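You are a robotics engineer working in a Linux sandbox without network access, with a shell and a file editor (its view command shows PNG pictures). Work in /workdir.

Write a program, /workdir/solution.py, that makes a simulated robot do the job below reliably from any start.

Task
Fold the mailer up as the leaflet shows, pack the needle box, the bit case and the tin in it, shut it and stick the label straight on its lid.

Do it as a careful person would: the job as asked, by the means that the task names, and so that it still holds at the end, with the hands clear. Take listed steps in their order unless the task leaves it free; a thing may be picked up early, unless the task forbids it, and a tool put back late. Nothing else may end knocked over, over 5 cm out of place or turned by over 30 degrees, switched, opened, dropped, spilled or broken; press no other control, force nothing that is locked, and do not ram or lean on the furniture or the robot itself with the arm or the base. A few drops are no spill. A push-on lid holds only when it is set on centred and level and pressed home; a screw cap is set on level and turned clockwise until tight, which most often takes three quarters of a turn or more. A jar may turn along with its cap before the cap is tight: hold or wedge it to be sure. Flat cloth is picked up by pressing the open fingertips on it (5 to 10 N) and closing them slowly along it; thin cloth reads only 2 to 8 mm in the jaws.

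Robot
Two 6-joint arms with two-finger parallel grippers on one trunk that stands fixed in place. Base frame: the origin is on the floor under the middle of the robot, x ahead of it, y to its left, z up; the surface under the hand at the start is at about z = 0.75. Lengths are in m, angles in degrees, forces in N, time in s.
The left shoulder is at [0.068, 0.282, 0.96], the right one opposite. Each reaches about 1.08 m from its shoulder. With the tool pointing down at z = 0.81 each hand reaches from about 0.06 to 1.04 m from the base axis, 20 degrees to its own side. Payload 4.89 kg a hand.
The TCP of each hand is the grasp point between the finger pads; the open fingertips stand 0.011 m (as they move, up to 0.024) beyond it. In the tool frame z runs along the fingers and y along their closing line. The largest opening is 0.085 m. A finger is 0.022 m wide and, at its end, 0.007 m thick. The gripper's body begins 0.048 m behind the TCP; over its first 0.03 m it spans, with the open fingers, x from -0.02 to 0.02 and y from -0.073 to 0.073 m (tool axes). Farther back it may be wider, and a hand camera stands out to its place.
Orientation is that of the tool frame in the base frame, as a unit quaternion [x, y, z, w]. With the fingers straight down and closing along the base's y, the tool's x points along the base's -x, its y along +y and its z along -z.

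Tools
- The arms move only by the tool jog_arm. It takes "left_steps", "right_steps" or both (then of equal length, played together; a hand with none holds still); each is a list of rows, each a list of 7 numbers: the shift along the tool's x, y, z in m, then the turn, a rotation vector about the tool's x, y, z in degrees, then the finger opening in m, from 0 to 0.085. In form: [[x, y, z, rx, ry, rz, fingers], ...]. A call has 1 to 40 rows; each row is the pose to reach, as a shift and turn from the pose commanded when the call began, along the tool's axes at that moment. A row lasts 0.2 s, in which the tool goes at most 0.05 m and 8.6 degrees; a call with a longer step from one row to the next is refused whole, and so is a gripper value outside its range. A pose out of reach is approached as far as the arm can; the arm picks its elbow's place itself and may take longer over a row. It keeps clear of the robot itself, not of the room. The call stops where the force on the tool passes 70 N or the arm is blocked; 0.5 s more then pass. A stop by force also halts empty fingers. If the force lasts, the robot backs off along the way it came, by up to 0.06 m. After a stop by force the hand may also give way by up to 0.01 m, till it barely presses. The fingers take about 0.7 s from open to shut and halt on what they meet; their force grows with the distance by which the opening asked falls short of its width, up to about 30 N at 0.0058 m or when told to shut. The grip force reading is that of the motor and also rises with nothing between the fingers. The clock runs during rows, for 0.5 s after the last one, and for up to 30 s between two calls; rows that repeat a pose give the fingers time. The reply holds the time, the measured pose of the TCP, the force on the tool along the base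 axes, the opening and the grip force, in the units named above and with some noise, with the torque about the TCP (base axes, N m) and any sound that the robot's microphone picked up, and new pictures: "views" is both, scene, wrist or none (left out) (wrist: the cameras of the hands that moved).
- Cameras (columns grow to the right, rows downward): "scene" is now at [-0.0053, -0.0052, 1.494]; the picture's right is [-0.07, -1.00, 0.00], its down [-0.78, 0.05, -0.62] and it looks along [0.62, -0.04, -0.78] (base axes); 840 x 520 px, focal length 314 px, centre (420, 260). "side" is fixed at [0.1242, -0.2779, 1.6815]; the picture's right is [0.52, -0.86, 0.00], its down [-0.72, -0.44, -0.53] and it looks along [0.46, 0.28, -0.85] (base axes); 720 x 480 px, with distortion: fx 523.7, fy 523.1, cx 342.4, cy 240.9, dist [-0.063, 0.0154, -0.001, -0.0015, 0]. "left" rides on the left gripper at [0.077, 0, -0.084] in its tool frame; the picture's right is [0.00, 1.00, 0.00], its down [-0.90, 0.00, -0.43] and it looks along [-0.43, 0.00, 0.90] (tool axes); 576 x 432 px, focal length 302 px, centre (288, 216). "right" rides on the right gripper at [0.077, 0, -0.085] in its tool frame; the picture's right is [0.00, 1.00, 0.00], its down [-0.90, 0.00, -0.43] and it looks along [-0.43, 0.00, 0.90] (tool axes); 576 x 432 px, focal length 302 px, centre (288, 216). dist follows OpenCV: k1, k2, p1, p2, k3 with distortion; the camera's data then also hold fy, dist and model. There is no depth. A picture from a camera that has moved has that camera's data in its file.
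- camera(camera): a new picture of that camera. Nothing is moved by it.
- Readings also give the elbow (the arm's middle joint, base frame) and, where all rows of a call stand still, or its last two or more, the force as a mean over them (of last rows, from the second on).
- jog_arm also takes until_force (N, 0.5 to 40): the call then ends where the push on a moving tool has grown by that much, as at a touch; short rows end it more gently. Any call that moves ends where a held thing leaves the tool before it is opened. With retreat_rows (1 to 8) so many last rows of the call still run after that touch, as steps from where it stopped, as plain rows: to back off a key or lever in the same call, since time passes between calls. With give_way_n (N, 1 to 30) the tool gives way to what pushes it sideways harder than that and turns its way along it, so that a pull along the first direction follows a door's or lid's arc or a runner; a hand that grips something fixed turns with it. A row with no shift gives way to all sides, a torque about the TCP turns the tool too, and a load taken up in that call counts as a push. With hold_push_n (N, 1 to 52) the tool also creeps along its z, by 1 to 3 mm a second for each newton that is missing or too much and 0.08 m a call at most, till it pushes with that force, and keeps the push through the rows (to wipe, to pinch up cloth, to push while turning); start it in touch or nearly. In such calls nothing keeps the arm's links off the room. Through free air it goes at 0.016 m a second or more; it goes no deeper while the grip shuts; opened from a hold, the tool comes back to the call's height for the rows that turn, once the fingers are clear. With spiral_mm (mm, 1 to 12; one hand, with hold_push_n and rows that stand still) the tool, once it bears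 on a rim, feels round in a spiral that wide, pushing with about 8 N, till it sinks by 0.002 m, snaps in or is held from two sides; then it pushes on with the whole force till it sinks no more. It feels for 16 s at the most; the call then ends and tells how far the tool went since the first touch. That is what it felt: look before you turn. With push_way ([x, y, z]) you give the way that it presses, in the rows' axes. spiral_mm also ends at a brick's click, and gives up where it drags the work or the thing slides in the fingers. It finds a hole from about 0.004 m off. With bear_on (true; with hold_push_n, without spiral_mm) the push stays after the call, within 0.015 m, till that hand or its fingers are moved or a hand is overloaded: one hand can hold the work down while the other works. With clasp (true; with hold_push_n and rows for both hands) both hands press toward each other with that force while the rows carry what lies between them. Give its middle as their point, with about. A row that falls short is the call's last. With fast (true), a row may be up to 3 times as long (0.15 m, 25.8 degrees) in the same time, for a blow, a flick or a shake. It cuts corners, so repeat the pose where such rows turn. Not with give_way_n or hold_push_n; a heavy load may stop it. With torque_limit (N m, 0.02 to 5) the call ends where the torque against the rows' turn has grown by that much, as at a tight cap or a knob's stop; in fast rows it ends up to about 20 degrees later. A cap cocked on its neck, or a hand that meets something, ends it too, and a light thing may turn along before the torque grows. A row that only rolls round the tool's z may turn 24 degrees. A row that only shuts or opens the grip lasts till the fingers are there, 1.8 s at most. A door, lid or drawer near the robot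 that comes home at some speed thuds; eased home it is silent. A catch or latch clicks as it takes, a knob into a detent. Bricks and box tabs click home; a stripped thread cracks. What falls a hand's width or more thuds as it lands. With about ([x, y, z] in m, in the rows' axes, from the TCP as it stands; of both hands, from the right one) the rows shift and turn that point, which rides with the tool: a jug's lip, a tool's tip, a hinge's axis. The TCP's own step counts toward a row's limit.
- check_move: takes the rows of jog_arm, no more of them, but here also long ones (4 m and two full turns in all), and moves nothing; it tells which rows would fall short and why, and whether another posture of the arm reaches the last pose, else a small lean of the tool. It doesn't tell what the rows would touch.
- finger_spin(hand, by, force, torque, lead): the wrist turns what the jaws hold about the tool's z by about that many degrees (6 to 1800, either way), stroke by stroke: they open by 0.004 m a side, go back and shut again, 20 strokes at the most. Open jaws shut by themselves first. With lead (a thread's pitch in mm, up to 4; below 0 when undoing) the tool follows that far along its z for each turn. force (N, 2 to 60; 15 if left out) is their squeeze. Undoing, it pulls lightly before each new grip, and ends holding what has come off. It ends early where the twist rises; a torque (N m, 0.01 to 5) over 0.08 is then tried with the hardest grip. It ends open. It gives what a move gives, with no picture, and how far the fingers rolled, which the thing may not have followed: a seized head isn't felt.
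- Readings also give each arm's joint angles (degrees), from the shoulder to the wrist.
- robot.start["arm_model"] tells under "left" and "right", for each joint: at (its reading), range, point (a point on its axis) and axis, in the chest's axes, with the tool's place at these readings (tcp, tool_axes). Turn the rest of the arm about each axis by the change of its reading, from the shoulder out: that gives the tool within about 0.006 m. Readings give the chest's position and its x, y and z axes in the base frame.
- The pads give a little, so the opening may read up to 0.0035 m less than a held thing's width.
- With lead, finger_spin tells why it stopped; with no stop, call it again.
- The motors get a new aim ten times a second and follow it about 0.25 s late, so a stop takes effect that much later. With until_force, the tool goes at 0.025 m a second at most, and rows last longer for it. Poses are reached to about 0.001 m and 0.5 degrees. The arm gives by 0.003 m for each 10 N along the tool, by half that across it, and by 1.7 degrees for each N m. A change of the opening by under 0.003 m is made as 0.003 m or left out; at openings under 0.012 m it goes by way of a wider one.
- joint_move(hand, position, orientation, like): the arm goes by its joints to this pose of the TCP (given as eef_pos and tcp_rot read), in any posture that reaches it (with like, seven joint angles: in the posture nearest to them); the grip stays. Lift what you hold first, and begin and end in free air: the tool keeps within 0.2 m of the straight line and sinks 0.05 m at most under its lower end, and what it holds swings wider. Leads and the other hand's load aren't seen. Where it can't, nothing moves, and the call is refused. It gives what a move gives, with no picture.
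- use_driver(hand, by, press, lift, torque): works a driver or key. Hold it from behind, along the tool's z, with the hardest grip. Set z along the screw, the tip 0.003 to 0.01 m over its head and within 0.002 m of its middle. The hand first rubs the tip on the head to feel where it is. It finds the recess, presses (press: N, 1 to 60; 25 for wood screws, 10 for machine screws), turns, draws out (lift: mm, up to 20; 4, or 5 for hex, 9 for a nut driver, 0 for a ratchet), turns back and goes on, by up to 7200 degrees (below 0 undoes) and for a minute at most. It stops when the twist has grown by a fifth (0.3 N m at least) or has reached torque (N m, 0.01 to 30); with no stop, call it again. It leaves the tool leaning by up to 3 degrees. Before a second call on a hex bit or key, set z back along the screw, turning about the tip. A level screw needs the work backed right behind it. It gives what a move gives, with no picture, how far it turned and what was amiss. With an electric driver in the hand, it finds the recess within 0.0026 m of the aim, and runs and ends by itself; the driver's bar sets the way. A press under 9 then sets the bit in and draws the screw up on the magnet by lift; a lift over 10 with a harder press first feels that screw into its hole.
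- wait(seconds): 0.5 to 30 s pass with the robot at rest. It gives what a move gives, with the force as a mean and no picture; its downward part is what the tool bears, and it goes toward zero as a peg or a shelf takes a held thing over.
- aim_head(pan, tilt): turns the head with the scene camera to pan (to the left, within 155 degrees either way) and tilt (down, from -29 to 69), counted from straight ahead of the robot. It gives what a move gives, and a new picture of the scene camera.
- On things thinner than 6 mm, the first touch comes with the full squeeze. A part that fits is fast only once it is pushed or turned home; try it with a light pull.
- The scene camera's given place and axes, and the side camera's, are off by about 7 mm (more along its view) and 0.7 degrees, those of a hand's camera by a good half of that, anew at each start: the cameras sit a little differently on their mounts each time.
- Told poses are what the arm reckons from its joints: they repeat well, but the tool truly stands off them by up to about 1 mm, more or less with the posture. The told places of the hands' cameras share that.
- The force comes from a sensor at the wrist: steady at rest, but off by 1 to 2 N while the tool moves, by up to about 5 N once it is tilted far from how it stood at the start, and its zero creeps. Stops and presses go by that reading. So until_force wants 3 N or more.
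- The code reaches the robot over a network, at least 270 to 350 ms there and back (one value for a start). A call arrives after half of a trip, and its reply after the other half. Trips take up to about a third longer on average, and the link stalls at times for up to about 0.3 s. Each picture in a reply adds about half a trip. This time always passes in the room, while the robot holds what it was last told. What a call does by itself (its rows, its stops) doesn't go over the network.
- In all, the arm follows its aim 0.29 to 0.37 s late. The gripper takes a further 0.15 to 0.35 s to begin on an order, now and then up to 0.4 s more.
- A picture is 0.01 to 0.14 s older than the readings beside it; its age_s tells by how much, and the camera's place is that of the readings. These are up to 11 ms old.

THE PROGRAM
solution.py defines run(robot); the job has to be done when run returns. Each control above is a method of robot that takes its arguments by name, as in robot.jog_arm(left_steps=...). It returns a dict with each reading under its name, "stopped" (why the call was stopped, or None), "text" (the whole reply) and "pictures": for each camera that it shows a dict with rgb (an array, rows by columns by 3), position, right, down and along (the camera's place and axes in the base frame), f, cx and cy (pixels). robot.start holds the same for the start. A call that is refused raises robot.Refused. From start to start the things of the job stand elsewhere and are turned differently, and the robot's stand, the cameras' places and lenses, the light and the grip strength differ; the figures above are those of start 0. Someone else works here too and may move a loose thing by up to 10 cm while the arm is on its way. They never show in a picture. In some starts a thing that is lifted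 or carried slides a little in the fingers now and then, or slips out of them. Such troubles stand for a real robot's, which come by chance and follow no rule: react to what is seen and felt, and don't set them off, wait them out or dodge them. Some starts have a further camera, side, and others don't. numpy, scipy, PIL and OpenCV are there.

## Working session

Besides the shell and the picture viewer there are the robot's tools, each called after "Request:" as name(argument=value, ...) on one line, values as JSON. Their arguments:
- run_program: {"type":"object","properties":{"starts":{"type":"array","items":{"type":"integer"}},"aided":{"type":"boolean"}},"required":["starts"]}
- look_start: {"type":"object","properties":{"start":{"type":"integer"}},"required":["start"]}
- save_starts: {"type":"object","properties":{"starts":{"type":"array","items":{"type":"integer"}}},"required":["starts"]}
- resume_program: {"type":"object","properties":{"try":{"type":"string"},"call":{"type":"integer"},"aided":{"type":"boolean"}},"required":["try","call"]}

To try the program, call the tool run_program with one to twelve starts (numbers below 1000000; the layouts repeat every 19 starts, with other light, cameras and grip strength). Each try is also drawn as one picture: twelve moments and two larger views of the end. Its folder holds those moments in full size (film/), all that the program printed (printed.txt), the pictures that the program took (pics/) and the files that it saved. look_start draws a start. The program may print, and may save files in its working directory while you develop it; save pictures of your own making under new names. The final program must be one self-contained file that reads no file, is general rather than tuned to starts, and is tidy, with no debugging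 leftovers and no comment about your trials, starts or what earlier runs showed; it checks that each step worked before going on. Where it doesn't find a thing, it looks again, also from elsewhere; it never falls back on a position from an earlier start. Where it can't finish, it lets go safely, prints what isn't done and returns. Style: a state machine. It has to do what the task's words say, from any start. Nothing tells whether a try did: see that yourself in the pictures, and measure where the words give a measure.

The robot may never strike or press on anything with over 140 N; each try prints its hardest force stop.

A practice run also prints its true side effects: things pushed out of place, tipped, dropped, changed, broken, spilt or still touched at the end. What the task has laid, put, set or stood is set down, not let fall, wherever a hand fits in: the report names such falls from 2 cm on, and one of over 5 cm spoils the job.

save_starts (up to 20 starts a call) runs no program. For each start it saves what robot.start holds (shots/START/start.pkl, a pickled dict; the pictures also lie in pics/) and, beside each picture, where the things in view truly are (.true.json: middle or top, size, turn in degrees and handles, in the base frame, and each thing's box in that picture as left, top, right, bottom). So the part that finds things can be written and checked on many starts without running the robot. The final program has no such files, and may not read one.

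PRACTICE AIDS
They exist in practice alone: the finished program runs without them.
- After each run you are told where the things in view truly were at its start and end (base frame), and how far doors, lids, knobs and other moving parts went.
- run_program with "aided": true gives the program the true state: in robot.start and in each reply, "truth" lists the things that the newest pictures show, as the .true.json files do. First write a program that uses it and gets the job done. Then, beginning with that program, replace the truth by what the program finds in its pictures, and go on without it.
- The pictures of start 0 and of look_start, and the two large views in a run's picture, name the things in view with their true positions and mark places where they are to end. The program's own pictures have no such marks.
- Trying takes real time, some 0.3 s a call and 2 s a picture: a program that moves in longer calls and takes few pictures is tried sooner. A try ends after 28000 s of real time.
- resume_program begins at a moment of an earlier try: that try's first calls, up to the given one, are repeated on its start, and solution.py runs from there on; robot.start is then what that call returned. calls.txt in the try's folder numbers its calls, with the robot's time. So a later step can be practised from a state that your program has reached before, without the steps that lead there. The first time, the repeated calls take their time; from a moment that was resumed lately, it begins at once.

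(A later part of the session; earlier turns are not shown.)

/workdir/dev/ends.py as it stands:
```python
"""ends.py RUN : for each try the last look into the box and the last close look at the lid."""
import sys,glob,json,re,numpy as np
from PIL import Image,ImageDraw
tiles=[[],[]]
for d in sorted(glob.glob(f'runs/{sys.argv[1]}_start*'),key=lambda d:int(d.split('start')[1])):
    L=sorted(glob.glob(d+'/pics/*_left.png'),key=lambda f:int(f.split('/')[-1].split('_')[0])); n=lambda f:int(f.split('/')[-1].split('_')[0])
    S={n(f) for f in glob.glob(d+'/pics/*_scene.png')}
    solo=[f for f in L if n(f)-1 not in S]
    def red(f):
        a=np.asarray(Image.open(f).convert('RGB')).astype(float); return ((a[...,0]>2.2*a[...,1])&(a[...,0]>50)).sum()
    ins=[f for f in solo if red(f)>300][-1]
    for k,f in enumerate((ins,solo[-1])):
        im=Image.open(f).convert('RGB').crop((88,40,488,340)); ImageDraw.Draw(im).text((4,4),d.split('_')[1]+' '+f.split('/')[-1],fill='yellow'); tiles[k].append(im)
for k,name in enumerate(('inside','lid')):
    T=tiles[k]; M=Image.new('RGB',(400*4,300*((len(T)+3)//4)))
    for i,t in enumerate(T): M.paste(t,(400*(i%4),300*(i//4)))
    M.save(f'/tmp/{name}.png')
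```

Request:
run_program(starts=[62,63,64,65,66,67,68,69,70,71,72,73], aided=false)

```text
start 62: the program ran to its end; ended at 998 s after 494 calls; force stops 0; side effects: none; picture: runs/053_start62/film.png
truly, at the start (base frame, m): mailer middle [0.612, 0.031, 0.752], turned -99.0 degrees; needle box middle [0.771, 0.245, 0.759], turned -131.0 degrees; mailer inside top [0.616, 0.03, 0.753], turned -99.0 degrees; bit case middle [0.559, 0.278, 0.758], turned -16.0 degrees; tin middle [0.497, 0.196, 0.758], turned 141.0 degrees; label middle [0.511, -0.314, 0.826], turned -120.0 degrees; mailer right inner wall middle [0.58, -0.173, 0.752], turned to -0.0 degrees (shut 90.0, open 0.0); mailer right wall top middle [0.586, -0.137, 0.752], turned to -0.0 degrees (shut 90.0, open 0.0); label feeder middle [0.564, -0.344, 0.787], turned -120.0 degrees; mailer right outer wall middle [0.592, -0.1, 0.752], turned to 0.0 degrees (shut 90.0, open 0.0); mailer right front ear middle [0.508, -0.073, 0.752], turned to 0.0 degrees (shut 90.0, open 0.0); mailer right back ear middle [0.679, -0.1, 0.752], turned to -0.0 degrees (shut 90.0, open 0.0); mailer front wall middle [0.525, 0.044, 0.752], turned to -0.0 degrees (shut 90.0, open 0.0); mailer right lid wing middle [0.767, -0.107, 0.751], turned to 0.0 degrees (shut 90.0, open 0.0); mailer back wall middle [0.699, 0.017, 0.752], turned to 0.0 degrees (shut 90.0, open 0.0); mailer left inner wall middle [0.643, 0.235, 0.752], turned to -0.0 degrees (shut 90.0, open 0.0)
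truly, at the end (base frame, m): mailer middle [0.568, 0.123, 0.751], turned -92.0 degrees; needle box middle [0.572, 0.177, 0.762], turned 178.0 degrees; mailer inside top [0.572, 0.123, 0.753], turned -92.0 degrees; bit case middle [0.568, 0.064, 0.761], turned -1.0 degrees; tin middle [0.566, 0.118, 0.761], turned 142.0 degrees; label middle [0.57, 0.104, 0.819], turned -93.0 degrees; mailer left wall top middle [0.571, 0.218, 0.82], turned to 86.8 degrees (shut 90.0, open 0.0); mailer right wall top middle [0.565, 0.028, 0.82], turned to 85.0 degrees (shut 90.0, open 0.0); mailer left front ear middle [0.541, 0.219, 0.784], turned to 89.5 degrees (shut 90.0, open 0.0); mailer right front ear middle [0.535, 0.029, 0.784], turned to 89.7 degrees (shut 90.0, open 0.0); mailer left outer wall middle [0.571, 0.222, 0.786], turned to 89.6 degrees (shut 90.0, open 0.0); mailer right outer wall middle [0.565, 0.025, 0.786], turned to 89.6 degrees (shut 90.0, open 0.0); mailer left lid wing middle [0.572, 0.209, 0.792], turned to 93.0 degrees (shut 90.0, open 0.0); mailer left inner wall middle [0.571, 0.215, 0.786], turned to 92.6 degrees (shut 90.0, open 0.0); mailer right lid wing middle [0.567, 0.038, 0.792], turned to 92.8 degrees (shut 90.0, open 0.0); mailer right inner wall middle [0.566, 0.032, 0.787], turned to 94.4 degrees (shut 90.0, open 0.0)
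truly, parts that move: mailer right inner wall turns from 90 (shut) to 0 (open) degrees: -0 at the start, -0 to 127.4 on the way, 94.4 at the end; mailer right wall top turns from 90 (shut) to 0 (open) degrees: -0 at the start, -3 to 86.7 on the way, 85 at the end; mailer right outer wall turns from 90 (shut) to 0 (open) degrees: 0 at the start, 0 to 90.5 on the way, 89.6 at the end; mailer right front ear turns from 90 (shut) to 0 (open) degrees: 0 at the start, -33 to 162.2 on the way, 89.7 at the end; mailer right back ear turns from 90 (shut) to 0 (open) degrees: -0 at the start, -13.3 to 156.6 on the way, 89.5 at the end; mailer front wall turns from 90 (shut) to 0 (open) degrees: -0 at the start, -0 to 148.4 on the way, 89.4 at the end; mailer right lid wing turns from 90 (shut) to 0 (open) degrees: 0 at the start, 0 to 161.1 on the way, 92.8 at the end; mailer back wall turns from 90 (shut) to 0 (open) degrees: 0 at the start, -0.1 to 148.3 on the way, 91 at the end
The mailer is folded, packed, shut and labelled.

start 63: the program ran to its end; ended at 1011 s after 492 calls; force stops 0; side effects: none; picture: runs/053_start63/film.png
truly, at the start (base frame, m): mailer middle [0.7, 0.072, 0.752], turned -71.0 degrees; needle box middle [0.631, 0.359, 0.759], turned 14.0 degrees; mailer inside top [0.704, 0.073, 0.753], turned -71.0 degrees; bit case middle [0.724, 0.461, 0.758], turned -26.0 degrees; tin middle [0.496, 0.189, 0.758], turned 137.0 degrees; label middle [0.731, -0.329, 0.826], turned -80.0 degrees; mailer right front ear middle [0.656, -0.068, 0.752], turned to 0.0 degrees (shut 90.0, open 0.0); mailer front wall middle [0.617, 0.044, 0.752], turned to -0.0 degrees (shut 90.0, open 0.0); mailer right outer wall middle [0.743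, -0.054, 0.752], turned to 0.0 degrees (shut 90.0, open 0.0); mailer right wall top middle [0.754, -0.089, 0.752], turned to -0.0 degrees (shut 90.0, open 0.0); mailer right inner wall middle [0.766, -0.124, 0.752], turned to -0.0 degrees (shut 90.0, open 0.0); mailer left inner wall middle [0.635, 0.268, 0.752], turned to -0.0 degrees (shut 90.0, open 0.0); mailer left front ear middle [0.58, 0.157, 0.752], turned to 0.0 degrees (shut 90.0, open 0.0); mailer left wall top middle [0.646, 0.233, 0.752], turned to -0.0 degrees (shut 90.0, open 0.0); mailer right back ear middle [0.82, -0.013, 0.752], turned to -0.0 degrees (shut 90.0, open 0.0); mailer left outer wall middle [0.658, 0.198, 0.752], turned to 0.0 degrees (shut 90.0, open 0.0)
truly, at the end (base frame, m): mailer middle [0.623, 0.122, 0.751], turned -88.0 degrees; needle box middle [0.623, 0.177, 0.762], turned 3.0 degrees; mailer inside top [0.627, 0.123, 0.753], turned -88.0 degrees; bit case middle [0.629, 0.063, 0.761], turned 2.0 degrees; tin middle [0.625, 0.118, 0.761], turned 149.0 degrees; label middle [0.624, 0.104, 0.819], turned -87.0 degrees; mailer left wall top middle [0.62, 0.218, 0.82], turned to 86.4 degrees (shut 90.0, open 0.0); mailer right wall top middle [0.627, 0.027, 0.82], turned to 85.9 degrees (shut 90.0, open 0.0); mailer right front ear middle [0.596, 0.026, 0.784], turned to 89.8 degrees (shut 90.0, open 0.0); mailer left front ear middle [0.589, 0.216, 0.784], turned to 89.5 degrees (shut 90.0, open 0.0); mailer right outer wall middle [0.627, 0.024, 0.786], turned to 89.6 degrees (shut 90.0, open 0.0); mailer left outer wall middle [0.62, 0.221, 0.786], turned to 89.6 degrees (shut 90.0, open 0.0); mailer right lid wing middle [0.628, 0.037, 0.792], turned to 92.5 degrees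 (shut 90.0, open 0.0); mailer left lid wing middle [0.622, 0.208, 0.792], turned to 92.7 degrees (shut 90.0, open 0.0); mailer right inner wall middle [0.627, 0.031, 0.787], turned to 93.4 degrees (shut 90.0, open 0.0); mailer left inner wall middle [0.62, 0.214, 0.786], turned to 93.0 degrees (shut 90.0, open 0.0)
truly, parts that move: mailer right front ear turns from 90 (shut) to 0 (open) degrees: 0 at the start, -33.2 to 164 on the way, 89.8 at the end; mailer front wall turns from 90 (shut) to 0 (open) degrees: -0 at the start, -0 to 148.5 on the way, 89.3 at the end; mailer right outer wall turns from 90 (shut) to 0 (open) degrees: 0 at the start, 0 to 90.4 on the way, 89.6 at the end; mailer right wall top turns from 90 (shut) to 0 (open) degrees: -0 at the start, -2.9 to 87.7 on the way, 85.9 at the end; mailer right inner wall turns from 90 (shut) to 0 (open) degrees: -0 at the start, -0 to 128.3 on the way, 93.4 at the end; mailer left inner wall turns from 90 (shut) to 0 (open) degrees: -0 at the start, -0 to 125.5 on the way, 93 at the end; mailer left front ear turns from 90 (shut) to 0 (open) degrees: 0 at the start, -27.8 to 162.8 on the way, 89.5 at the end; mailer left wall top turns from 90 (shut) to 0 (open) degrees: -0 at the start, -2.9 to 88.4 on the way, 86.4 at the end
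Could not move the things out of the way: stopped in row 17 (left hand): the held thing left the tool; the commanded pose is now the measured one
The mailer is folded, packed, shut and labelled.

start 64: the program ran to its end; ended at 1079 s after 530 calls; force stops 0; side effects: none; picture: runs/053_start64/film.png
truly, at the start (base frame, m): mailer middle [0.683, -0.043, 0.752], turned -55.0 degrees; needle box middle [0.702, 0.312, 0.759], turned 121.0 degrees; mailer inside top [0.686, -0.041, 0.753], turned -55.0 degrees; bit case middle [0.601, 0.312, 0.758], turned 110.0 degrees; tin middle [0.516, 0.227, 0.758], turned 168.0 degrees; label middle [0.697, -0.46, 0.826], turned -84.0 degrees; mailer left inner wall middle [0.564, 0.126, 0.752], turned to -0.0 degrees (shut 90.0, open 0.0); mailer left wall top middle [0.585, 0.096, 0.752], turned to -0.0 degrees (shut 90.0, open 0.0); mailer right front ear middle [0.68, -0.19, 0.752], turned to 0.0 degrees (shut 90.0, open 0.0); mailer left back ear middle [0.685, 0.104, 0.752], turned to -0.0 degrees (shut 90.0, open 0.0); mailer left outer wall middle [0.607, 0.065, 0.752], turned to 0.0 degrees (shut 90.0, open 0.0); mailer front wall middle [0.611, -0.094, 0.752], turned to -0.0 degrees (shut 90.0, open 0.0); mailer left lid wing middle [0.761, 0.149, 0.751], turned to 0.0 degrees (shut 90.0, open 0.0); mailer right outer wall middle [0.759, -0.152, 0.752], turned to 0.0 degrees (shut 90.0, open 0.0); mailer right wall top middle [0.781, -0.182, 0.752], turned to -0.0 degrees (shut 90.0, open 0.0); mailer left front ear middle [0.544, 0.004, 0.752], turned to 0.0 degrees (shut 90.0, open 0.0)
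truly, at the end (base frame, m): mailer middle [0.58, 0.118, 0.751], turned -86.0 degrees; needle box middle [0.577, 0.172, 0.762], turned -175.0 degrees; mailer inside top [0.584, 0.118, 0.753], turned -86.0 degrees; bit case middle [0.587, 0.06, 0.761], turned -173.0 degrees; tin middle [0.579, 0.114, 0.761], turned 173.0 degrees; label middle [0.583, 0.1, 0.819], turned -85.0 degrees; mailer left wall top middle [0.573, 0.213, 0.82], turned to 86.6 degrees (shut 90.0, open 0.0); mailer right wall top middle [0.588, 0.023, 0.82], turned to 85.8 degrees (shut 90.0, open 0.0); mailer left front ear middle [0.543, 0.21, 0.784], turned to 89.5 degrees (shut 90.0, open 0.0); mailer left outer wall middle [0.573, 0.216, 0.786], turned to 89.6 degrees (shut 90.0, open 0.0); mailer right front ear middle [0.557, 0.021, 0.784], turned to 89.7 degrees (shut 90.0, open 0.0); mailer right outer wall middle [0.588, 0.019, 0.786], turned to 89.6 degrees (shut 90.0, open 0.0); mailer left lid wing middle [0.575, 0.203, 0.792], turned to 92.5 degrees (shut 90.0, open 0.0); mailer left inner wall middle [0.573, 0.209, 0.786], turned to 92.8 degrees (shut 90.0, open 0.0); mailer right lid wing middle [0.589, 0.033, 0.792], turned to 93.8 degrees (shut 90.0, open 0.0); mailer right inner wall middle [0.587, 0.027, 0.787], turned to 93.5 degrees (shut 90.0, open 0.0)
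truly, parts that move: mailer left inner wall turns from 90 (shut) to 0 (open) degrees: -0 at the start, -0 to 128.2 on the way, 92.8 at the end; mailer left wall top turns from 90 (shut) to 0 (open) degrees: -0 at the start, -2.9 to 88.7 on the way, 86.6 at the end; mailer right front ear turns from 90 (shut) to 0 (open) degrees: 0 at the start, -33.3 to 161.7 on the way, 89.7 at the end; mailer left back ear turns from 90 (shut) to 0 (open) degrees: -0 at the start, -33.5 to 155.6 on the way, 89.5 at the end; mailer left outer wall turns from 90 (shut) to 0 (open) degrees: 0 at the start, 0 to 90.4 on the way, 89.6 at the end; mailer front wall turns from 90 (shut) to 0 (open) degrees: -0 at the start, -0 to 148.5 on the way, 89.3 at the end; mailer left lid wing turns from 90 (shut) to 0 (open) degrees: 0 at the start, 0 to 160.6 on the way, 92.5 at the end; mailer right outer wall turns from 90 (shut) to 0 (open) degrees: 0 at the start, 0 to 90.4 on the way, 89.6 at the end
The mailer is folded, packed, shut and labelled.

start 65: the program ran to its end; ended at 1088 s after 528 calls; force stops 0; side effects: none; picture: runs/053_start65/film.png
truly, at the start (base frame, m): mailer middle [0.672, -0.054, 0.752], turned -90.0 degrees; needle box middle [0.772, 0.188, 0.759], turned -65.0 degrees; mailer inside top [0.676, -0.054, 0.753], turned -90.0 degrees; bit case middle [0.542, 0.142, 0.758], turned -89.0 degrees; tin middle [0.587, 0.241, 0.758], turned -147.0 degrees; label middle [0.732, -0.363, 0.826], turned -118.0 degrees; mailer right inner wall middle [0.671, -0.26, 0.752], turned to -0.0 degrees (shut 90.0, open 0.0); mailer right wall top middle [0.671, -0.224, 0.752], turned to -0.0 degrees (shut 90.0, open 0.0); mailer right outer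 wall middle [0.671, -0.186, 0.752], turned to 0.0 degrees (shut 90.0, open 0.0); label feeder middle [0.786, -0.392, 0.787], turned -118.0 degrees; mailer right back ear middle [0.758, -0.173, 0.752], turned to -0.0 degrees (shut 90.0, open 0.0); mailer left inner wall middle [0.673, 0.153, 0.752], turned to -0.0 degrees (shut 90.0, open 0.0); mailer right front ear middle [0.584, -0.172, 0.752], turned to 0.0 degrees (shut 90.0, open 0.0); mailer right lid wing middle [0.845, -0.167, 0.751], turned to 0.0 degrees (shut 90.0, open 0.0); mailer left wall top middle [0.672, 0.116, 0.752], turned to -0.0 degrees (shut 90.0, open 0.0); mailer left front ear middle [0.586, 0.065, 0.752], turned to 0.0 degrees (shut 90.0, open 0.0)
truly, at the end (base frame, m): mailer middle [0.62, 0.11, 0.751], turned -100.0 degrees; needle box middle [0.63, 0.162, 0.762], turned -9.0 degrees; mailer inside top [0.624, 0.109, 0.753], turned -100.0 degrees; bit case middle [0.616, 0.052, 0.761], turned -7.0 degrees; tin middle [0.623, 0.101, 0.761], turned 157.0 degrees; label middle [0.616, 0.091, 0.819], turned -100.0 degrees; mailer left wall top middle [0.637, 0.204, 0.82], turned to 87.5 degrees (shut 90.0, open 0.0); mailer right wall top middle [0.604, 0.016, 0.82], turned to 86.9 degrees (shut 90.0, open 0.0); mailer left front ear middle [0.607, 0.209, 0.784], turned to 89.5 degrees (shut 90.0, open 0.0); mailer right front ear middle [0.574, 0.022, 0.784], turned to 89.7 degrees (shut 90.0, open 0.0); mailer left outer wall middle [0.637, 0.207, 0.786], turned to 89.6 degrees (shut 90.0, open 0.0); mailer right outer wall middle [0.603, 0.013, 0.786], turned to 89.6 degrees (shut 90.0, open 0.0); mailer left lid wing middle [0.637, 0.194, 0.792], turned to 94.3 degrees (shut 90.0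, open 0.0); mailer left inner wall middle [0.636, 0.2, 0.786], turned to 91.9 degrees (shut 90.0, open 0.0); mailer right lid wing middle [0.607, 0.025, 0.792], turned to 93.1 degrees (shut 90.0, open 0.0); mailer right inner wall middle [0.604, 0.02, 0.786], turned to 92.5 degrees (shut 90.0, open 0.0)
truly, parts that move: mailer right inner wall turns from 90 (shut) to 0 (open) degrees: -0 at the start, -0.2 to 128.1 on the way, 92.5 at the end; mailer right wall top turns from 90 (shut) to 0 (open) degrees: -0 at the start, -3.1 to 88.7 on the way, 86.9 at the end; mailer right outer wall turns from 90 (shut) to 0 (open) degrees: 0 at the start, 0 to 90.4 on the way, 89.6 at the end; mailer right back ear turns from 90 (shut) to 0 (open) degrees: -0 at the start, -11.1 to 155 on the way, 89.5 at the end; mailer left inner wall turns from 90 (shut) to 0 (open) degrees: -0 at the start, -0.1 to 126.8 on the way, 91.9 at the end; mailer right front ear turns from 90 (shut) to 0 (open) degrees: 0 at the start, -34.2 to 162 on the way, 89.7 at the end; mailer right lid wing turns from 90 (shut) to 0 (open) degrees: 0 at the start, 0 to 162.1 on the way, 93.1 at the end; mailer left wall top turns from 90 (shut) to 0 (open) degrees: -0 at the start, -3 to 89.5 on the way, 87.5 at the end
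Could not move the things out of the way: stopped in row 6 (left hand): the held thing left the tool; the commanded pose is now the measured one
Could not move the things out of the way: stopped in row 6 (left hand): the held thing left the tool; the commanded pose is now the measured one
The mailer is folded, packed, shut and labelled.

start 66: the program ran to its end; ended at 1037 s after 515 calls; force stops 0; side effects: none; picture: runs/053_start66/film.png
truly, at the start (base frame, m): mailer middle [0.548, 0.004, 0.752], turned -56.0 degrees; needle box middle [0.679, 0.324, 0.759], turned 52.0 degrees; mailer inside top [0.552, 0.006, 0.753], turned -56.0 degrees; bit case middle [0.548, 0.419, 0.758], turned -170.0 degrees; tin middle [0.516, 0.309, 0.758], turned -60.0 degrees; label middle [0.559, -0.369, 0.826], turned -59.0 degrees; mailer right front ear middle [0.543, -0.143, 0.752], turned to 0.0 degrees (shut 90.0, open 0.0); mailer left lid wing middle [0.631, 0.194, 0.751], turned to 0.0 degrees (shut 90.0, open 0.0); mailer right outer wall middle [0.622, -0.106, 0.752], turned to 0.0 degrees (shut 90.0, open 0.0); mailer right wall top middle [0.643, -0.137, 0.752], turned to -0.0 degrees (shut 90.0, open 0.0); mailer front wall middle [0.475, -0.045, 0.752], turned to -0.0 degrees (shut 90.0, open 0.0); mailer right inner wall middle [0.663, -0.168, 0.752], turned to -0.0 degrees (shut 90.0, open 0.0); mailer left back ear middle [0.554, 0.151, 0.752], turned to -0.0 degrees (shut 90.0, open 0.0); mailer right back ear middle [0.686, -0.047, 0.752], turned to -0.0 degrees (shut 90.0, open 0.0); label feeder middle [0.612, -0.338, 0.787], turned -59.0 degrees; mailer back wall middle [0.622, 0.053, 0.752], turned to 0.0 degrees (shut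 90.0, open 0.0)
truly, at the end (base frame, m): mailer middle [0.527, 0.122, 0.751], turned -98.0 degrees; mailer inside top [0.531, 0.121, 0.753], turned -98.0 degrees; bit case middle [0.522, 0.064, 0.761], turned 173.0 degrees; tin middle [0.527, 0.116, 0.761], turned -65.0 degrees; label middle [0.524, 0.103, 0.819], turned -98.0 degrees; mailer right wall top middle [0.515, 0.027, 0.82], turned to 86.2 degrees (shut 90.0, open 0.0); mailer left wall top middle [0.54, 0.216, 0.82], turned to 87.8 degrees (shut 90.0, open 0.0); mailer right front ear middle [0.485, 0.032, 0.784], turned to 89.5 degrees (shut 90.0, open 0.0); mailer left front ear middle [0.51, 0.22, 0.784], turned to 89.5 degrees (shut 90.0, open 0.0); mailer right outer wall middle [0.514, 0.024, 0.786], turned to 89.6 degrees (shut 90.0, open 0.0); mailer left outer wall middle [0.54, 0.22, 0.786], turned to 89.6 degrees (shut 90.0, open 0.0); mailer right inner wall middle [0.515, 0.031, 0.787], turned to 93.1 degrees (shut 90.0, open 0.0); mailer right lid wing middle [0.518, 0.037, 0.792], turned to 94.8 degrees (shut 90.0, open 0.0); mailer left lid wing middle [0.54, 0.207, 0.792], turned to 93.1 degrees (shut 90.0, open 0.0); mailer left inner wall middle [0.539, 0.212, 0.786], turned to 91.5 degrees (shut 90.0, open 0.0); mailer right back ear middle [0.544, 0.024, 0.784], turned to 89.5 degrees (shut 90.0, open 0.0)
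truly, parts that move: mailer right front ear turns from 90 (shut) to 0 (open) degrees: 0 at the start, -34.1 to 159.9 on the way, 89.5 at the end; mailer left lid wing turns from 90 (shut) to 0 (open) degrees: 0 at the start, 0 to 162 on the way, 93.1 at the end; mailer right outer wall turns from 90 (shut) to 0 (open) degrees: 0 at the start, 0 to 90.4 on the way, 89.6 at the end; mailer right wall top turns from 90 (shut) to 0 (open) degrees: -0 at the start, -2.9 to 88.2 on the way, 86.2 at the end; mailer front wall turns from 90 (shut) to 0 (open) degrees: -0 at the start, -0 to 146.6 on the way, 89.3 at the end; mailer right inner wall turns from 90 (shut) to 0 (open) degrees: -0 at the start, -0 to 129 on the way, 93.1 at the end; mailer left back ear turns from 90 (shut) to 0 (open) degrees: -0 at the start, -35.4 to 158.7 on the way, 89.5 at the end; mailer right back ear turns from 90 (shut) to 0 (open) degrees: -0 at the start, -11.7 to 158 on the way, 89.5 at the end
The mailer is folded, packed, shut and labelled.

start 67: the program ran to its end; ended at 983 s after 498 calls; force stops 0; side effects: none; picture: runs/053_start67/film.png
truly, at the start (base frame, m): mailer middle [0.515, -0.089, 0.752], turned -97.0 degrees; needle box middle [0.399, 0.326, 0.759], turned 15.0 degrees; mailer inside top [0.519, -0.09, 0.753], turned -97.0 degrees; bit case middle [0.519, 0.242, 0.758], turned -130.0 degrees; tin middle [0.618, 0.368, 0.758], turned 10.0 degrees; label middle [0.552, -0.329, 0.826], turned -100.0 degrees; mailer right back ear middle [0.586, -0.218, 0.752], turned to -0.0 degrees (shut 90.0, open 0.0); label feeder middle [0.613, -0.34, 0.787], turned -100.0 degrees; mailer right outer wall middle [0.498, -0.221, 0.752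], turned to 0.0 degrees (shut 90.0, open 0.0); mailer back wall middle [0.602, -0.1, 0.752], turned to 0.0 degrees (shut 90.0, open 0.0); mailer right wall top middle [0.494, -0.258, 0.752], turned to -0.0 degrees (shut 90.0, open 0.0); mailer left inner wall middle [0.54, 0.116, 0.752], turned to -0.0 degrees (shut 90.0, open 0.0); mailer right lid wing middle [0.674, -0.222, 0.751], turned to 0.0 degrees (shut 90.0, open 0.0); mailer right inner wall middle [0.489, -0.294, 0.752], turned to -0.0 degrees (shut 90.0, open 0.0); mailer lid middle [0.688, -0.111, 0.751], turned to 0.0 degrees (shut 90.0, open 0.0); mailer right front ear middle [0.414, -0.197, 0.752], turned to 0.0 degrees (shut 90.0, open 0.0)
truly, at the end (base frame, m): mailer middle [0.469, 0.12, 0.751], turned -97.0 degrees; needle box middle [0.477, 0.173, 0.762], turned -6.0 degrees; mailer inside top [0.473, 0.119, 0.753], turned -97.0 degrees; bit case middle [0.464, 0.063, 0.761], turned 173.0 degrees; tin middle [0.468, 0.115, 0.761], turned 5.0 degrees; label middle [0.468, 0.102, 0.819], turned -97.0 degrees; mailer left wall top middle [0.481, 0.214, 0.82], turned to 90.0 degrees (shut 90.0, open 0.0); mailer right wall top middle [0.458, 0.025, 0.82], turned to 85.3 degrees (shut 90.0, open 0.0); mailer left front ear middle [0.451, 0.218, 0.784], turned to 89.5 degrees (shut 90.0, open 0.0); mailer right front ear middle [0.428, 0.029, 0.784], turned to 89.6 degrees (shut 90.0, open 0.0); mailer left outer wall middle [0.481, 0.218, 0.786], turned to 89.6 degrees (shut 90.0, open 0.0); mailer right outer wall middle [0.457, 0.022, 0.786], turned to 89.6 degrees (shut 90.0, open 0.0); mailer left lid wing middle [0.482, 0.205, 0.792], turned to 93.1 degrees (shut 90.0, open 0.0); mailer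 right inner wall middle [0.458, 0.029, 0.787], turned to 94.0 degrees (shut 90.0, open 0.0); mailer right lid wing middle [0.461, 0.035, 0.792], turned to 93.9 degrees (shut 90.0, open 0.0); mailer left inner wall middle [0.481, 0.21, 0.786], turned to 89.4 degrees (shut 90.0, open 0.0)
truly, parts that move: mailer right back ear turns from 90 (shut) to 0 (open) degrees: -0 at the start, -12.1 to 157.6 on the way, 89.5 at the end; mailer right outer wall turns from 90 (shut) to 0 (open) degrees: 0 at the start, 0 to 90.4 on the way, 89.6 at the end; mailer back wall turns from 90 (shut) to 0 (open) degrees: 0 at the start, -0.1 to 147.4 on the way, 91 at the end; mailer right wall top turns from 90 (shut) to 0 (open) degrees: -0 at the start, -3.1 to 87.3 on the way, 85.3 at the end; mailer left inner wall turns from 90 (shut) to 0 (open) degrees: -0 at the start, -0.2 to 128.4 on the way, 89.4 at the end; mailer right lid wing turns from 90 (shut) to 0 (open) degrees: 0 at the start, 0 to 162.1 on the way, 93.9 at the end; mailer right inner wall turns from 90 (shut) to 0 (open) degrees: -0 at the start, -0.1 to 129.6 on the way, 94 at the end; mailer lid turns from 90 (shut) to 0 (open) degrees: 0 at the start, -2.4 to 91.5 on the way, 91.5 at the end
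The mailer is folded, packed, shut and labelled.

start 68: the program ran to its end; ended at 1008 s after 510 calls; force stops 0; side effects: none; picture: runs/053_start68/film.png
truly, at the start (base frame, m): mailer middle [0.503, -0.057, 0.752], turned -122.0 degrees; needle box middle [0.415, 0.369, 0.759], turned -131.0 degrees; mailer inside top [0.506, -0.059, 0.753], turned -122.0 degrees; bit case middle [0.386, 0.151, 0.758], turned -16.0 degrees; tin middle [0.46, 0.23, 0.758], turned 163.0 degrees; label middle [0.509, -0.379, 0.826], turned -123.0 degrees; mailer back wall middle [0.578, -0.104, 0.752], turned to 0.0 degrees (shut 90.0, open 0.0); mailer right back ear middle [0.513, -0.204, 0.752], turned to -0.0 degrees (shut 90.0, open 0.0); mailer lid middle [0.651, -0.149, 0.751], turned to 0.0 degrees (shut 90.0, open 0.0); mailer right lid wing middle [0.591, -0.245, 0.751], turned to 0.0 degrees (shut 90.0, open 0.0); mailer right outer wall middle [0.433, -0.17, 0.752], turned to 0.0 degrees (shut 90.0, open 0.0); mailer right wall top middle [0.413, -0.202, 0.752], turned to -0.0 degrees (shut 90.0, open 0.0); mailer right inner wall middle [0.394, -0.233, 0.752], turned to -0.0 degrees (shut 90.0, open 0.0); mailer left back ear middle [0.639, -0.002, 0.752], turned to -0.0 degrees (shut 90.0, open 0.0); mailer front wall middle [0.428, -0.011, 0.752], turned to -0.0 degrees (shut 90.0, open 0.0); mailer right front ear middle [0.366, -0.112, 0.752], turned to 0.0 degrees (shut 90.0, open 0.0)
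truly, at the end (base frame, m): mailer middle [0.473, 0.109, 0.751], turned -89.0 degrees; needle box middle [0.475, 0.162, 0.762], turned -178.0 degrees; mailer inside top [0.477, 0.109, 0.753], turned -89.0 degrees; bit case middle [0.477, 0.051, 0.761], turned 0.0 degrees; tin middle [0.478, 0.1, 0.761], turned 166.0 degrees; label middle [0.473, 0.089, 0.819], turned -89.0 degrees; mailer right wall top middle [0.475, 0.014, 0.82], turned to 86.7 degrees (shut 90.0, open 0.0); mailer left wall top middle [0.471, 0.204, 0.82], turned to 89.6 degrees (shut 90.0, open 0.0); mailer right front ear middle [0.444, 0.013, 0.784], turned to 89.7 degrees (shut 90.0, open 0.0); mailer left front ear middle [0.441, 0.204, 0.784], turned to 89.5 degrees (shut 90.0, open 0.0); mailer left outer wall middle [0.471, 0.208, 0.786], turned to 89.6 degrees (shut 90.0, open 0.0); mailer right outer wall middle [0.475, 0.011, 0.786], turned to 89.6 degrees (shut 90.0, open 0.0); mailer left lid wing middle [0.473, 0.195, 0.792], turned to 93.1 degrees (shut 90.0, open 0.0); mailer right inner wall middle [0.475, 0.018, 0.786], turned to 92.7 degrees (shut 90.0, open 0.0); mailer right lid wing middle [0.476, 0.024, 0.792], turned to 94.5 degrees (shut 90.0, open 0.0); mailer left inner wall middle [0.471, 0.2, 0.786], turned to 89.8 degrees (shut 90.0, open 0.0)
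truly, parts that move: mailer back wall turns from 90 (shut) to 0 (open) degrees: 0 at the start, -0.1 to 148.3 on the way, 91 at the end; mailer right back ear turns from 90 (shut) to 0 (open) degrees: -0 at the start, -13.2 to 157.8 on the way, 89.5 at the end; mailer lid turns from 90 (shut) to 0 (open) degrees: 0 at the start, -2.3 to 91.5 on the way, 91.5 at the end; mailer right lid wing turns from 90 (shut) to 0 (open) degrees: 0 at the start, 0 to 162.6 on the way, 94.5 at the end; mailer right outer wall turns from 90 (shut) to 0 (open) degrees: 0 at the start, 0 to 90.4 on the way, 89.6 at the end; mailer right wall top turns from 90 (shut) to 0 (open) degrees: -0 at the start, -3.1 to 88.2 on the way, 86.7 at the end; mailer right inner wall turns from 90 (shut) to 0 (open) degrees: -0 at the start, -0.1 to 127 on the way, 92.7 at the end; mailer left back ear turns from 90 (shut) to 0 (open) degrees: -0 at the start, -32.3 to 157.4 on the way, 89.5 at the end
The mailer is folded, packed, shut and labelled.

start 69: the program ran to its end; ended at 1034 s after 510 calls; force stops 0; side effects: none; picture: runs/053_start69/film.png
truly, at the start (base frame, m): mailer middle [0.521, 0.069, 0.752], turned -82.0 degrees; needle box middle [0.41, 0.445, 0.759], turned -46.0 degrees; mailer inside top [0.525, 0.07, 0.753], turned -82.0 degrees; bit case middle [0.696, 0.316, 0.758], turned -15.0 degrees; tin middle [0.658, 0.397, 0.758], turned 58.0 degrees; label middle [0.633, -0.272, 0.826], turned -91.0 degrees; mailer right wall top middle [0.545, -0.099, 0.752], turned to -0.0 degrees (shut 90.0, open 0.0); mailer right inner wall middle [0.551, -0.135, 0.752], turned to -0.0 degrees (shut 90.0, open 0.0); mailer right outer wall middle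 [0.54, -0.062, 0.752], turned to 0.0 degrees (shut 90.0, open 0.0); mailer left inner wall middle [0.491, 0.273, 0.752], turned to -0.0 degrees (shut 90.0, open 0.0); mailer right back ear middle [0.624, -0.036, 0.752], turned to -0.0 degrees (shut 90.0, open 0.0); mailer right front ear middle [0.452, -0.061, 0.752], turned to 0.0 degrees (shut 90.0, open 0.0); mailer left wall top middle [0.496, 0.237, 0.752], turned to -0.0 degrees (shut 90.0, open 0.0); label feeder middle [0.694, -0.273, 0.787], turned -91.0 degrees; mailer left outer wall middle [0.502, 0.2, 0.752], turned to 0.0 degrees (shut 90.0, open 0.0); mailer right lid wing middle [0.709, -0.017, 0.751], turned to 0.0 degrees (shut 90.0, open 0.0)
truly, at the end (base frame, m): mailer middle [0.473, 0.117, 0.751], turned -91.0 degrees; needle box middle [0.476, 0.17, 0.762], turned 0.0 degrees; mailer inside top [0.477, 0.117, 0.753], turned -91.0 degrees; bit case middle [0.473, 0.06, 0.761], turned 1.0 degrees; tin middle [0.47, 0.113, 0.761], turned 55.0 degrees; label middle [0.473, 0.098, 0.819], turned -91.0 degrees; mailer right wall top middle [0.472, 0.022, 0.82], turned to 86.5 degrees (shut 90.0, open 0.0); mailer left wall top middle [0.474, 0.213, 0.82], turned to 89.7 degrees (shut 90.0, open 0.0); mailer right front ear middle [0.441, 0.023, 0.784], turned to 89.7 degrees (shut 90.0, open 0.0); mailer left front ear middle [0.443, 0.213, 0.784], turned to 89.5 degrees (shut 90.0, open 0.0); mailer right outer wall middle [0.472, 0.019, 0.786], turned to 89.6 degrees (shut 90.0, open 0.0); mailer left outer wall middle [0.474, 0.216, 0.786], turned to 89.6 degrees (shut 90.0, open 0.0); mailer right lid wing middle [0.473, 0.032, 0.792], turned to 93.5 degrees (shut 90.0, open 0.0); mailer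 right inner wall middle [0.472, 0.026, 0.786], turned to 92.9 degrees (shut 90.0, open 0.0); mailer left lid wing middle [0.476, 0.203, 0.792], turned to 94.2 degrees (shut 90.0, open 0.0); mailer left inner wall middle [0.474, 0.209, 0.786], turned to 89.7 degrees (shut 90.0, open 0.0)
truly, parts that move: mailer right wall top turns from 90 (shut) to 0 (open) degrees: -0 at the start, -3 to 88.1 on the way, 86.5 at the end; mailer right inner wall turns from 90 (shut) to 0 (open) degrees: -0 at the start, -0 to 126.6 on the way, 92.9 at the end; mailer right outer wall turns from 90 (shut) to 0 (open) degrees: 0 at the start, 0 to 90.4 on the way, 89.6 at the end; mailer left inner wall turns from 90 (shut) to 0 (open) degrees: -0 at the start, -0 to 126.3 on the way, 89.7 at the end; mailer right back ear turns from 90 (shut) to 0 (open) degrees: -0 at the start, -13.1 to 156.6 on the way, 89.5 at the end; mailer right front ear turns from 90 (shut) to 0 (open) degrees: 0 at the start, -33.1 to 162.6 on the way, 89.7 at the end; mailer left wall top turns from 90 (shut) to 0 (open) degrees: -0 at the start, -2.9 to 91.8 on the way, 89.7 at the end; mailer left outer wall turns from 90 (shut) to 0 (open) degrees: 0 at the start, -0.1 to 90.5 on the way, 89.6 at the end
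The mailer is folded, packed, shut and labelled.

start 70: the program ran to its end; ended at 1090 s after 531 calls; force stops 0; side effects: none; picture: runs/053_start70/film.png
truly, at the start (base frame, m): mailer middle [0.49, -0.159, 0.752], turned -126.0 degrees; needle box middle [0.393, 0.087, 0.759], turned 7.0 degrees; mailer inside top [0.493, -0.162, 0.753], turned -126.0 degrees; bit case middle [0.557, 0.31, 0.758], turned -174.0 degrees; tin middle [0.641, 0.129, 0.758], turned 26.0 degrees; label middle [0.438, -0.462, 0.826], turned -98.0 degrees; label feeder middle [0.498, -0.47, 0.787], turned -98.0 degrees; mailer right lid wing middle [0.564, -0.353, 0.751], turned to 0.0 degrees (shut 90.0, open 0.0); mailer right back ear middle [0.489, -0.306, 0.752], turned to -0.0 degrees (shut 90.0, open 0.0); mailer lid middle [0.631, -0.263, 0.751], turned to 0.0 degrees (shut 90.0, open 0.0); mailer tuck flap middle [0.697, -0.312, 0.751], turned to 0.0 degrees (shut 90.0, open 0.0); mailer back wall middle [0.561, -0.211, 0.752], turned to 0.0 degrees (shut 90.0, open 0.0); mailer left inner wall middle [0.612, 0.007, 0.752], turned to -0.0 degrees (shut 90.0, open 0.0); mailer right outer wall middle [0.412, -0.266, 0.752], turned to 0.0 degrees (shut 90.0, open 0.0); mailer right wall top middle [0.389, -0.296, 0.752], turned to -0.0 degrees (shut 90.0, open 0.0); mailer left wall top middle [0.591, -0.022, 0.752], turned to -0.0 degrees (shut 90.0, open 0.0)
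truly, at the end (base frame, m): mailer middle [0.475, 0.122, 0.751], turned -86.0 degrees; needle box middle [0.471, 0.174, 0.762], turned 6.0 degrees; mailer inside top [0.479, 0.122, 0.753], turned -86.0 degrees; bit case middle [0.484, 0.065, 0.761], turned -173.0 degrees; tin middle [0.476, 0.117, 0.761], turned -7.0 degrees; label middle [0.476, 0.103, 0.819], turned -85.0 degrees; mailer right wall top middle [0.482, 0.027, 0.82], turned to 86.4 degrees (shut 90.0, open 0.0); mailer left wall top middle [0.468, 0.217, 0.82], turned to 89.0 degrees (shut 90.0, open 0.0); mailer right front ear middle [0.452, 0.025, 0.784], turned to 89.6 degrees (shut 90.0, open 0.0); mailer left front ear middle [0.438, 0.214, 0.784], turned to 89.5 degrees (shut 90.0, open 0.0); mailer right outer wall middle [0.483, 0.023, 0.786], turned to 89.6 degrees (shut 90.0, open 0.0); mailer left outer wall middle [0.468, 0.22, 0.786], turned to 89.6 degrees (shut 90.0, open 0.0); mailer right lid wing middle [0.483, 0.036, 0.792], turned to 93.1 degrees (shut 90.0, open 0.0); mailer right inner wall middle [0.482, 0.031, 0.786], turned to 93.0 degrees (shut 90.0, open 0.0); mailer left lid wing middle [0.47, 0.207, 0.792], turned to 92.9 degrees (shut 90.0, open 0.0); mailer left inner wall middle [0.468, 0.213, 0.786], turned to 90.4 degrees (shut 90.0, open 0.0)
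truly, parts that move: mailer right lid wing turns from 90 (shut) to 0 (open) degrees: 0 at the start, 0 to 162.3 on the way, 93.1 at the end; mailer right back ear turns from 90 (shut) to 0 (open) degrees: -0 at the start, -12.5 to 158.7 on the way, 89.5 at the end; mailer lid turns from 90 (shut) to 0 (open) degrees: 0 at the start, -2.3 to 91.5 on the way, 91.5 at the end; mailer tuck flap turns from 90 (shut) to 0 (open) degrees: 0 at the start, 0 to 112.4 on the way, 88.1 at the end; mailer back wall turns from 90 (shut) to 0 (open) degrees: 0 at the start, -0.1 to 147.5 on the way, 91 at the end; mailer left inner wall turns from 90 (shut) to 0 (open) degrees: -0 at the start, -0 to 128.8 on the way, 90.4 at the end; mailer right outer wall turns from 90 (shut) to 0 (open) degrees: 0 at the start, 0 to 90.4 on the way, 89.6 at the end; mailer right wall top turns from 90 (shut) to 0 (open) degrees: -0 at the start, -3.1 to 88.2 on the way, 86.4 at the end
Could not move the things out of the way: stopped in row 14 (left hand): the held thing left the tool; the commanded pose is now the measured one
The mailer is folded, packed, shut and labelled.

start 71: the program ran to its end; ended at 1093 s after 512 calls; force stops 0; side effects: none; picture: runs/053_start71/film.png
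truly, at the start (base frame, m): mailer middle [0.672, -0.015, 0.752], turned -111.0 degrees; needle box middle [0.841, 0.312, 0.759], turned 75.0 degrees; mailer inside top [0.675, -0.016, 0.753], turned -111.0 degrees; bit case middle [0.828, 0.191, 0.758], turned 113.0 degrees; tin middle [0.656, 0.322, 0.758], turned 164.0 degrees; label middle [0.672, -0.418, 0.826], turned -75.0 degrees; mailer right inner wall middle [0.597, -0.208, 0.752], turned to -0.0 degrees (shut 90.0, open 0.0); mailer right wall top middle [0.61, -0.173, 0.752], turned to -0.0 degrees (shut 90.0, open 0.0); mailer right front ear middle [0.548, -0.095, 0.752], turned to 0.0 degrees (shut 90.0, open 0.0); mailer right outer wall middle [0.624, -0.139, 0.752], turned to 0.0 degrees (shut 90.0, open 0.0); mailer right back ear middle [0.71, -0.157, 0.752], turned to -0.0 degrees (shut 90.0, open 0.0); mailer left front ear middle [0.634, 0.127, 0.752], turned to 0.0 degrees (shut 90.0, open 0.0); label feeder middle [0.73, -0.402, 0.787], turned -75.0 degrees; mailer left inner wall middle [0.746, 0.178, 0.752], turned to -0.0 degrees (shut 90.0, open 0.0); mailer front wall middle [0.59, 0.017, 0.752], turned to -0.0 degrees (shut 90.0, open 0.0); mailer left wall top middle [0.733, 0.144, 0.752], turned to -0.0 degrees (shut 90.0, open 0.0)
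truly, at the end (base frame, m): mailer middle [0.669, 0.108, 0.751], turned -94.0 degrees; needle box middle [0.676, 0.161, 0.762], turned -4.0 degrees; mailer inside top [0.673, 0.107, 0.753], turned -94.0 degrees; bit case middle [0.669, 0.051, 0.761], turned 178.0 degrees; tin middle [0.668, 0.103, 0.761], turned 164.0 degrees; label middle [0.668, 0.091, 0.819], turned -94.0 degrees; mailer right wall top middle [0.662, 0.013, 0.82], turned to 86.5 degrees (shut 90.0, open 0.0); mailer left wall top middle [0.676, 0.203, 0.82], turned to 87.4 degrees (shut 90.0, open 0.0); mailer right front ear middle [0.632, 0.015, 0.784], turned to 89.7 degrees (shut 90.0, open 0.0); mailer right outer wall middle [0.662, 0.009, 0.786], turned to 89.6 degrees (shut 90.0, open 0.0); mailer left front ear middle [0.646, 0.205, 0.784], turned to 89.5 degrees (shut 90.0, open 0.0); mailer left outer wall middle [0.677, 0.206, 0.786], turned to 89.6 degrees (shut 90.0, open 0.0); mailer right lid wing middle [0.664, 0.023, 0.792], turned to 93.9 degrees (shut 90.0, open 0.0); mailer right inner wall middle [0.662, 0.017, 0.786], turned to 92.9 degrees (shut 90.0, open 0.0); mailer left lid wing middle [0.677, 0.193, 0.792], turned to 94.1 degrees (shut 90.0, open 0.0); mailer left inner wall middle [0.676, 0.199, 0.786], turned to 92.0 degrees (shut 90.0, open 0.0)
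truly, parts that move: mailer right inner wall turns from 90 (shut) to 0 (open) degrees: -0 at the start, -0 to 127.3 on the way, 92.9 at the end; mailer right wall top turns from 90 (shut) to 0 (open) degrees: -0 at the start, -3 to 88.2 on the way, 86.5 at the end; mailer right front ear turns from 90 (shut) to 0 (open) degrees: 0 at the start, -33.9 to 161.4 on the way, 89.7 at the end; mailer right outer wall turns from 90 (shut) to 0 (open) degrees: 0 at the start, 0 to 90.4 on the way, 89.6 at the end; mailer right back ear turns from 90 (shut) to 0 (open) degrees: -0 at the start, -13 to 159.5 on the way, 89.5 at the end; mailer left front ear turns from 90 (shut) to 0 (open) degrees: 0 at the start, -27.7 to 160.2 on the way, 89.5 at the end; mailer left inner wall turns from 90 (shut) to 0 (open) degrees: -0 at the start, -0.1 to 127.5 on the way, 92 at the end; mailer front wall turns from 90 (shut) to 0 (open) degrees: -0 at the start, -0.1 to 148 on the way, 89.3 at the end
The mailer is folded, packed, shut and labelled.

start 72: the program ran to its end; ended at 1054 s after 510 calls; force stops 0; side effects: none; picture: runs/053_start72/film.png
truly, at the start (base frame, m): mailer middle [0.632, -0.061, 0.752], turned -86.0 degrees; needle box middle [0.61, 0.32, 0.759], turned -118.0 degrees; mailer inside top [0.636, -0.061, 0.753], turned -86.0 degrees; bit case middle [0.772, 0.245, 0.758], turned 95.0 degrees; tin middle [0.741, 0.143, 0.758], turned 146.0 degrees; label middle [0.805, -0.35, 0.826], turned -92.0 degrees; mailer right front ear middle [0.553, -0.185, 0.752], turned to 0.0 degrees (shut 90.0, open 0.0); mailer right outer wall middle [0.641, -0.194, 0.752], turned to 0.0 degrees (shut 90.0, open 0.0); mailer right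 wall top middle [0.643, -0.231, 0.752], turned to -0.0 degrees (shut 90.0, open 0.0); mailer front wall middle [0.545, -0.067, 0.752], turned to -0.0 degrees (shut 90.0, open 0.0); mailer right inner wall middle [0.645, -0.267, 0.752], turned to -0.0 degrees (shut 90.0, open 0.0); mailer left inner wall middle [0.62, 0.145, 0.752], turned to -0.0 degrees (shut 90.0, open 0.0); mailer right back ear middle [0.726, -0.175, 0.752], turned to -0.0 degrees (shut 90.0, open 0.0); mailer left wall top middle [0.622, 0.108, 0.752], turned to -0.0 degrees (shut 90.0, open 0.0); mailer back wall middle [0.72, -0.056, 0.752], turned to 0.0 degrees (shut 90.0, open 0.0); mailer left front ear middle [0.539, 0.052, 0.752], turned to 0.0 degrees (shut 90.0, open 0.0)
truly, at the end (base frame, m): mailer middle [0.621, 0.111, 0.751], turned -89.0 degrees; needle box middle [0.62, 0.167, 0.762], turned -178.0 degrees; mailer inside top [0.625, 0.111, 0.753], turned -89.0 degrees; bit case middle [0.627, 0.056, 0.761], turned -176.0 degrees; tin middle [0.62, 0.108, 0.761], turned 148.0 degrees; label middle [0.62, 0.096, 0.819], turned -88.0 degrees; mailer right wall top middle [0.623, 0.016, 0.82], turned to 82.8 degrees (shut 90.0, open 0.0); mailer left wall top middle [0.618, 0.206, 0.82], turned to 86.1 degrees (shut 90.0, open 0.0); mailer left front ear middle [0.588, 0.205, 0.784], turned to 89.5 degrees (shut 90.0, open 0.0); mailer right front ear middle [0.592, 0.015, 0.784], turned to 89.6 degrees (shut 90.0, open 0.0); mailer right outer wall middle [0.623, 0.012, 0.786], turned to 89.6 degrees (shut 90.0, open 0.0); mailer left outer wall middle [0.618, 0.209, 0.786], turned to 89.6 degrees (shut 90.0, open 0.0); mailer left lid wing middle [0.62, 0.197, 0.792], turned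 to 91.7 degrees (shut 90.0, open 0.0); mailer right inner wall middle [0.623, 0.02, 0.787], turned to 96.5 degrees (shut 90.0, open 0.0); mailer right lid wing middle [0.624, 0.026, 0.792], turned to 94.4 degrees (shut 90.0, open 0.0); mailer left inner wall middle [0.618, 0.202, 0.787], turned to 93.2 degrees (shut 90.0, open 0.0)
truly, parts that move: mailer right front ear turns from 90 (shut) to 0 (open) degrees: 0 at the start, -32.6 to 161.3 on the way, 89.6 at the end; mailer right outer wall turns from 90 (shut) to 0 (open) degrees: 0 at the start, 0 to 90.4 on the way, 89.6 at the end; mailer right wall top turns from 90 (shut) to 0 (open) degrees: -0 at the start, -3 to 84.4 on the way, 82.8 at the end; mailer front wall turns from 90 (shut) to 0 (open) degrees: -0 at the start, -0.2 to 147.7 on the way, 89.3 at the end; mailer right inner wall turns from 90 (shut) to 0 (open) degrees: -0 at the start, -0 to 126.2 on the way, 96.5 at the end; mailer left inner wall turns from 90 (shut) to 0 (open) degrees: -0 at the start, -0 to 126 on the way, 93.2 at the end; mailer right back ear turns from 90 (shut) to 0 (open) degrees: -0 at the start, -13.1 to 158.1 on the way, 89.5 at the end; mailer left wall top turns from 90 (shut) to 0 (open) degrees: -0 at the start, -3 to 88.3 on the way, 86.1 at the end
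The mailer is folded, packed, shut and labelled.

start 73: the program ran to its end; ended at 969 s after 493 calls; force stops 0; side effects: none; picture: runs/053_start73/film.png
truly, at the start (base frame, m): mailer middle [0.54, -0.085, 0.752], turned -95.0 degrees; needle box middle [0.489, 0.248, 0.759], turned -67.0 degrees; mailer inside top [0.544, -0.085, 0.753], turned -95.0 degrees; bit case middle [0.656, 0.175, 0.758], turned 102.0 degrees; tin middle [0.678, 0.311, 0.758], turned 72.0 degrees; label middle [0.654, -0.323, 0.826], turned -89.0 degrees; mailer right wall top middle [0.525, -0.254, 0.752], turned to -0.0 degrees (shut 90.0, open 0.0); mailer right outer wall middle [0.528, -0.217, 0.752], turned to 0.0 degrees (shut 90.0, open 0.0); mailer right inner wall middle [0.522, -0.291, 0.752], turned to -0.0 degrees (shut 90.0, open 0.0); mailer right back ear middle [0.616, -0.211, 0.752], turned to -0.0 degrees (shut 90.0, open 0.0); label feeder middle [0.715, -0.322, 0.787], turned -89.0 degrees; mailer right front ear middle [0.443, -0.196, 0.752], turned to 0.0 degrees (shut 90.0, open 0.0); mailer right lid wing middle [0.704, -0.212, 0.751], turned to 0.0 degrees (shut 90.0, open 0.0); mailer back wall middle [0.628, -0.093, 0.752], turned to 0.0 degrees (shut 90.0, open 0.0); mailer front wall middle [0.453, -0.077, 0.752], turned to -0.0 degrees (shut 90.0, open 0.0); mailer lid middle [0.714, -0.1, 0.751], turned to 0.0 degrees (shut 90.0, open 0.0)
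truly, at the end (base frame, m): mailer middle [0.517, 0.123, 0.751], turned -96.0 degrees; needle box middle [0.523, 0.178, 0.762], turned -5.0 degrees; mailer inside top [0.521, 0.123, 0.753], turned -96.0 degrees; bit case middle [0.514, 0.066, 0.761], turned 173.0 degrees; tin middle [0.515, 0.12, 0.761], turned 67.0 degrees; label middle [0.516, 0.104, 0.819], turned -96.0 degrees; mailer left wall top middle [0.527, 0.218, 0.82], turned to 88.7 degrees (shut 90.0, open 0.0); mailer right wall top middle [0.507, 0.029, 0.82], turned to 86.9 degrees (shut 90.0, open 0.0); mailer left front ear middle [0.497, 0.221, 0.784], turned to 89.5 degrees (shut 90.0, open 0.0); mailer right front ear middle [0.477, 0.032, 0.784], turned to 89.5 degrees (shut 90.0, open 0.0); mailer left outer wall middle [0.527, 0.221, 0.786], turned to 89.6 degrees (shut 90.0, open 0.0); mailer right outer wall middle [0.507, 0.025, 0.786], turned to 89.6 degrees (shut 90.0, open 0.0); mailer left lid wing middle [0.528, 0.208, 0.792], turned to 93.5 degrees (shut 90.0, open 0.0); mailer right lid wing middle [0.51, 0.037, 0.792], turned to 91.9 degrees (shut 90.0, open 0.0); mailer left inner wall middle [0.527, 0.214, 0.786], turned to 90.7 degrees (shut 90.0, open 0.0); mailer right inner wall middle [0.508, 0.032, 0.786], turned to 92.5 degrees (shut 90.0, open 0.0)
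truly, parts that move: mailer right wall top turns from 90 (shut) to 0 (open) degrees: -0 at the start, -3.1 to 88.8 on the way, 86.9 at the end; mailer right outer wall turns from 90 (shut) to 0 (open) degrees: 0 at the start, 0 to 90.4 on the way, 89.6 at the end; mailer right inner wall turns from 90 (shut) to 0 (open) degrees: -0 at the start, -0.2 to 127.4 on the way, 92.5 at the end; mailer right back ear turns from 90 (shut) to 0 (open) degrees: -0 at the start, -11.6 to 157.1 on the way, 89.5 at the end; mailer right front ear turns from 90 (shut) to 0 (open) degrees: 0 at the start, -34.3 to 159.8 on the way, 89.5 at the end; mailer right lid wing turns from 90 (shut) to 0 (open) degrees: 0 at the start, 0 to 160.3 on the way, 91.9 at the end; mailer back wall turns from 90 (shut) to 0 (open) degrees: 0 at the start, -0.2 to 147.1 on the way, 91 at the end; mailer front wall turns from 90 (shut) to 0 (open) degrees: -0 at the start, -0 to 147.1 on the way, 89.3 at the end
The mailer is folded, packed, shut and labelled.
```

```bash
cd /workdir; python3 dev/ends.py 053
```

```text
(no output)
```

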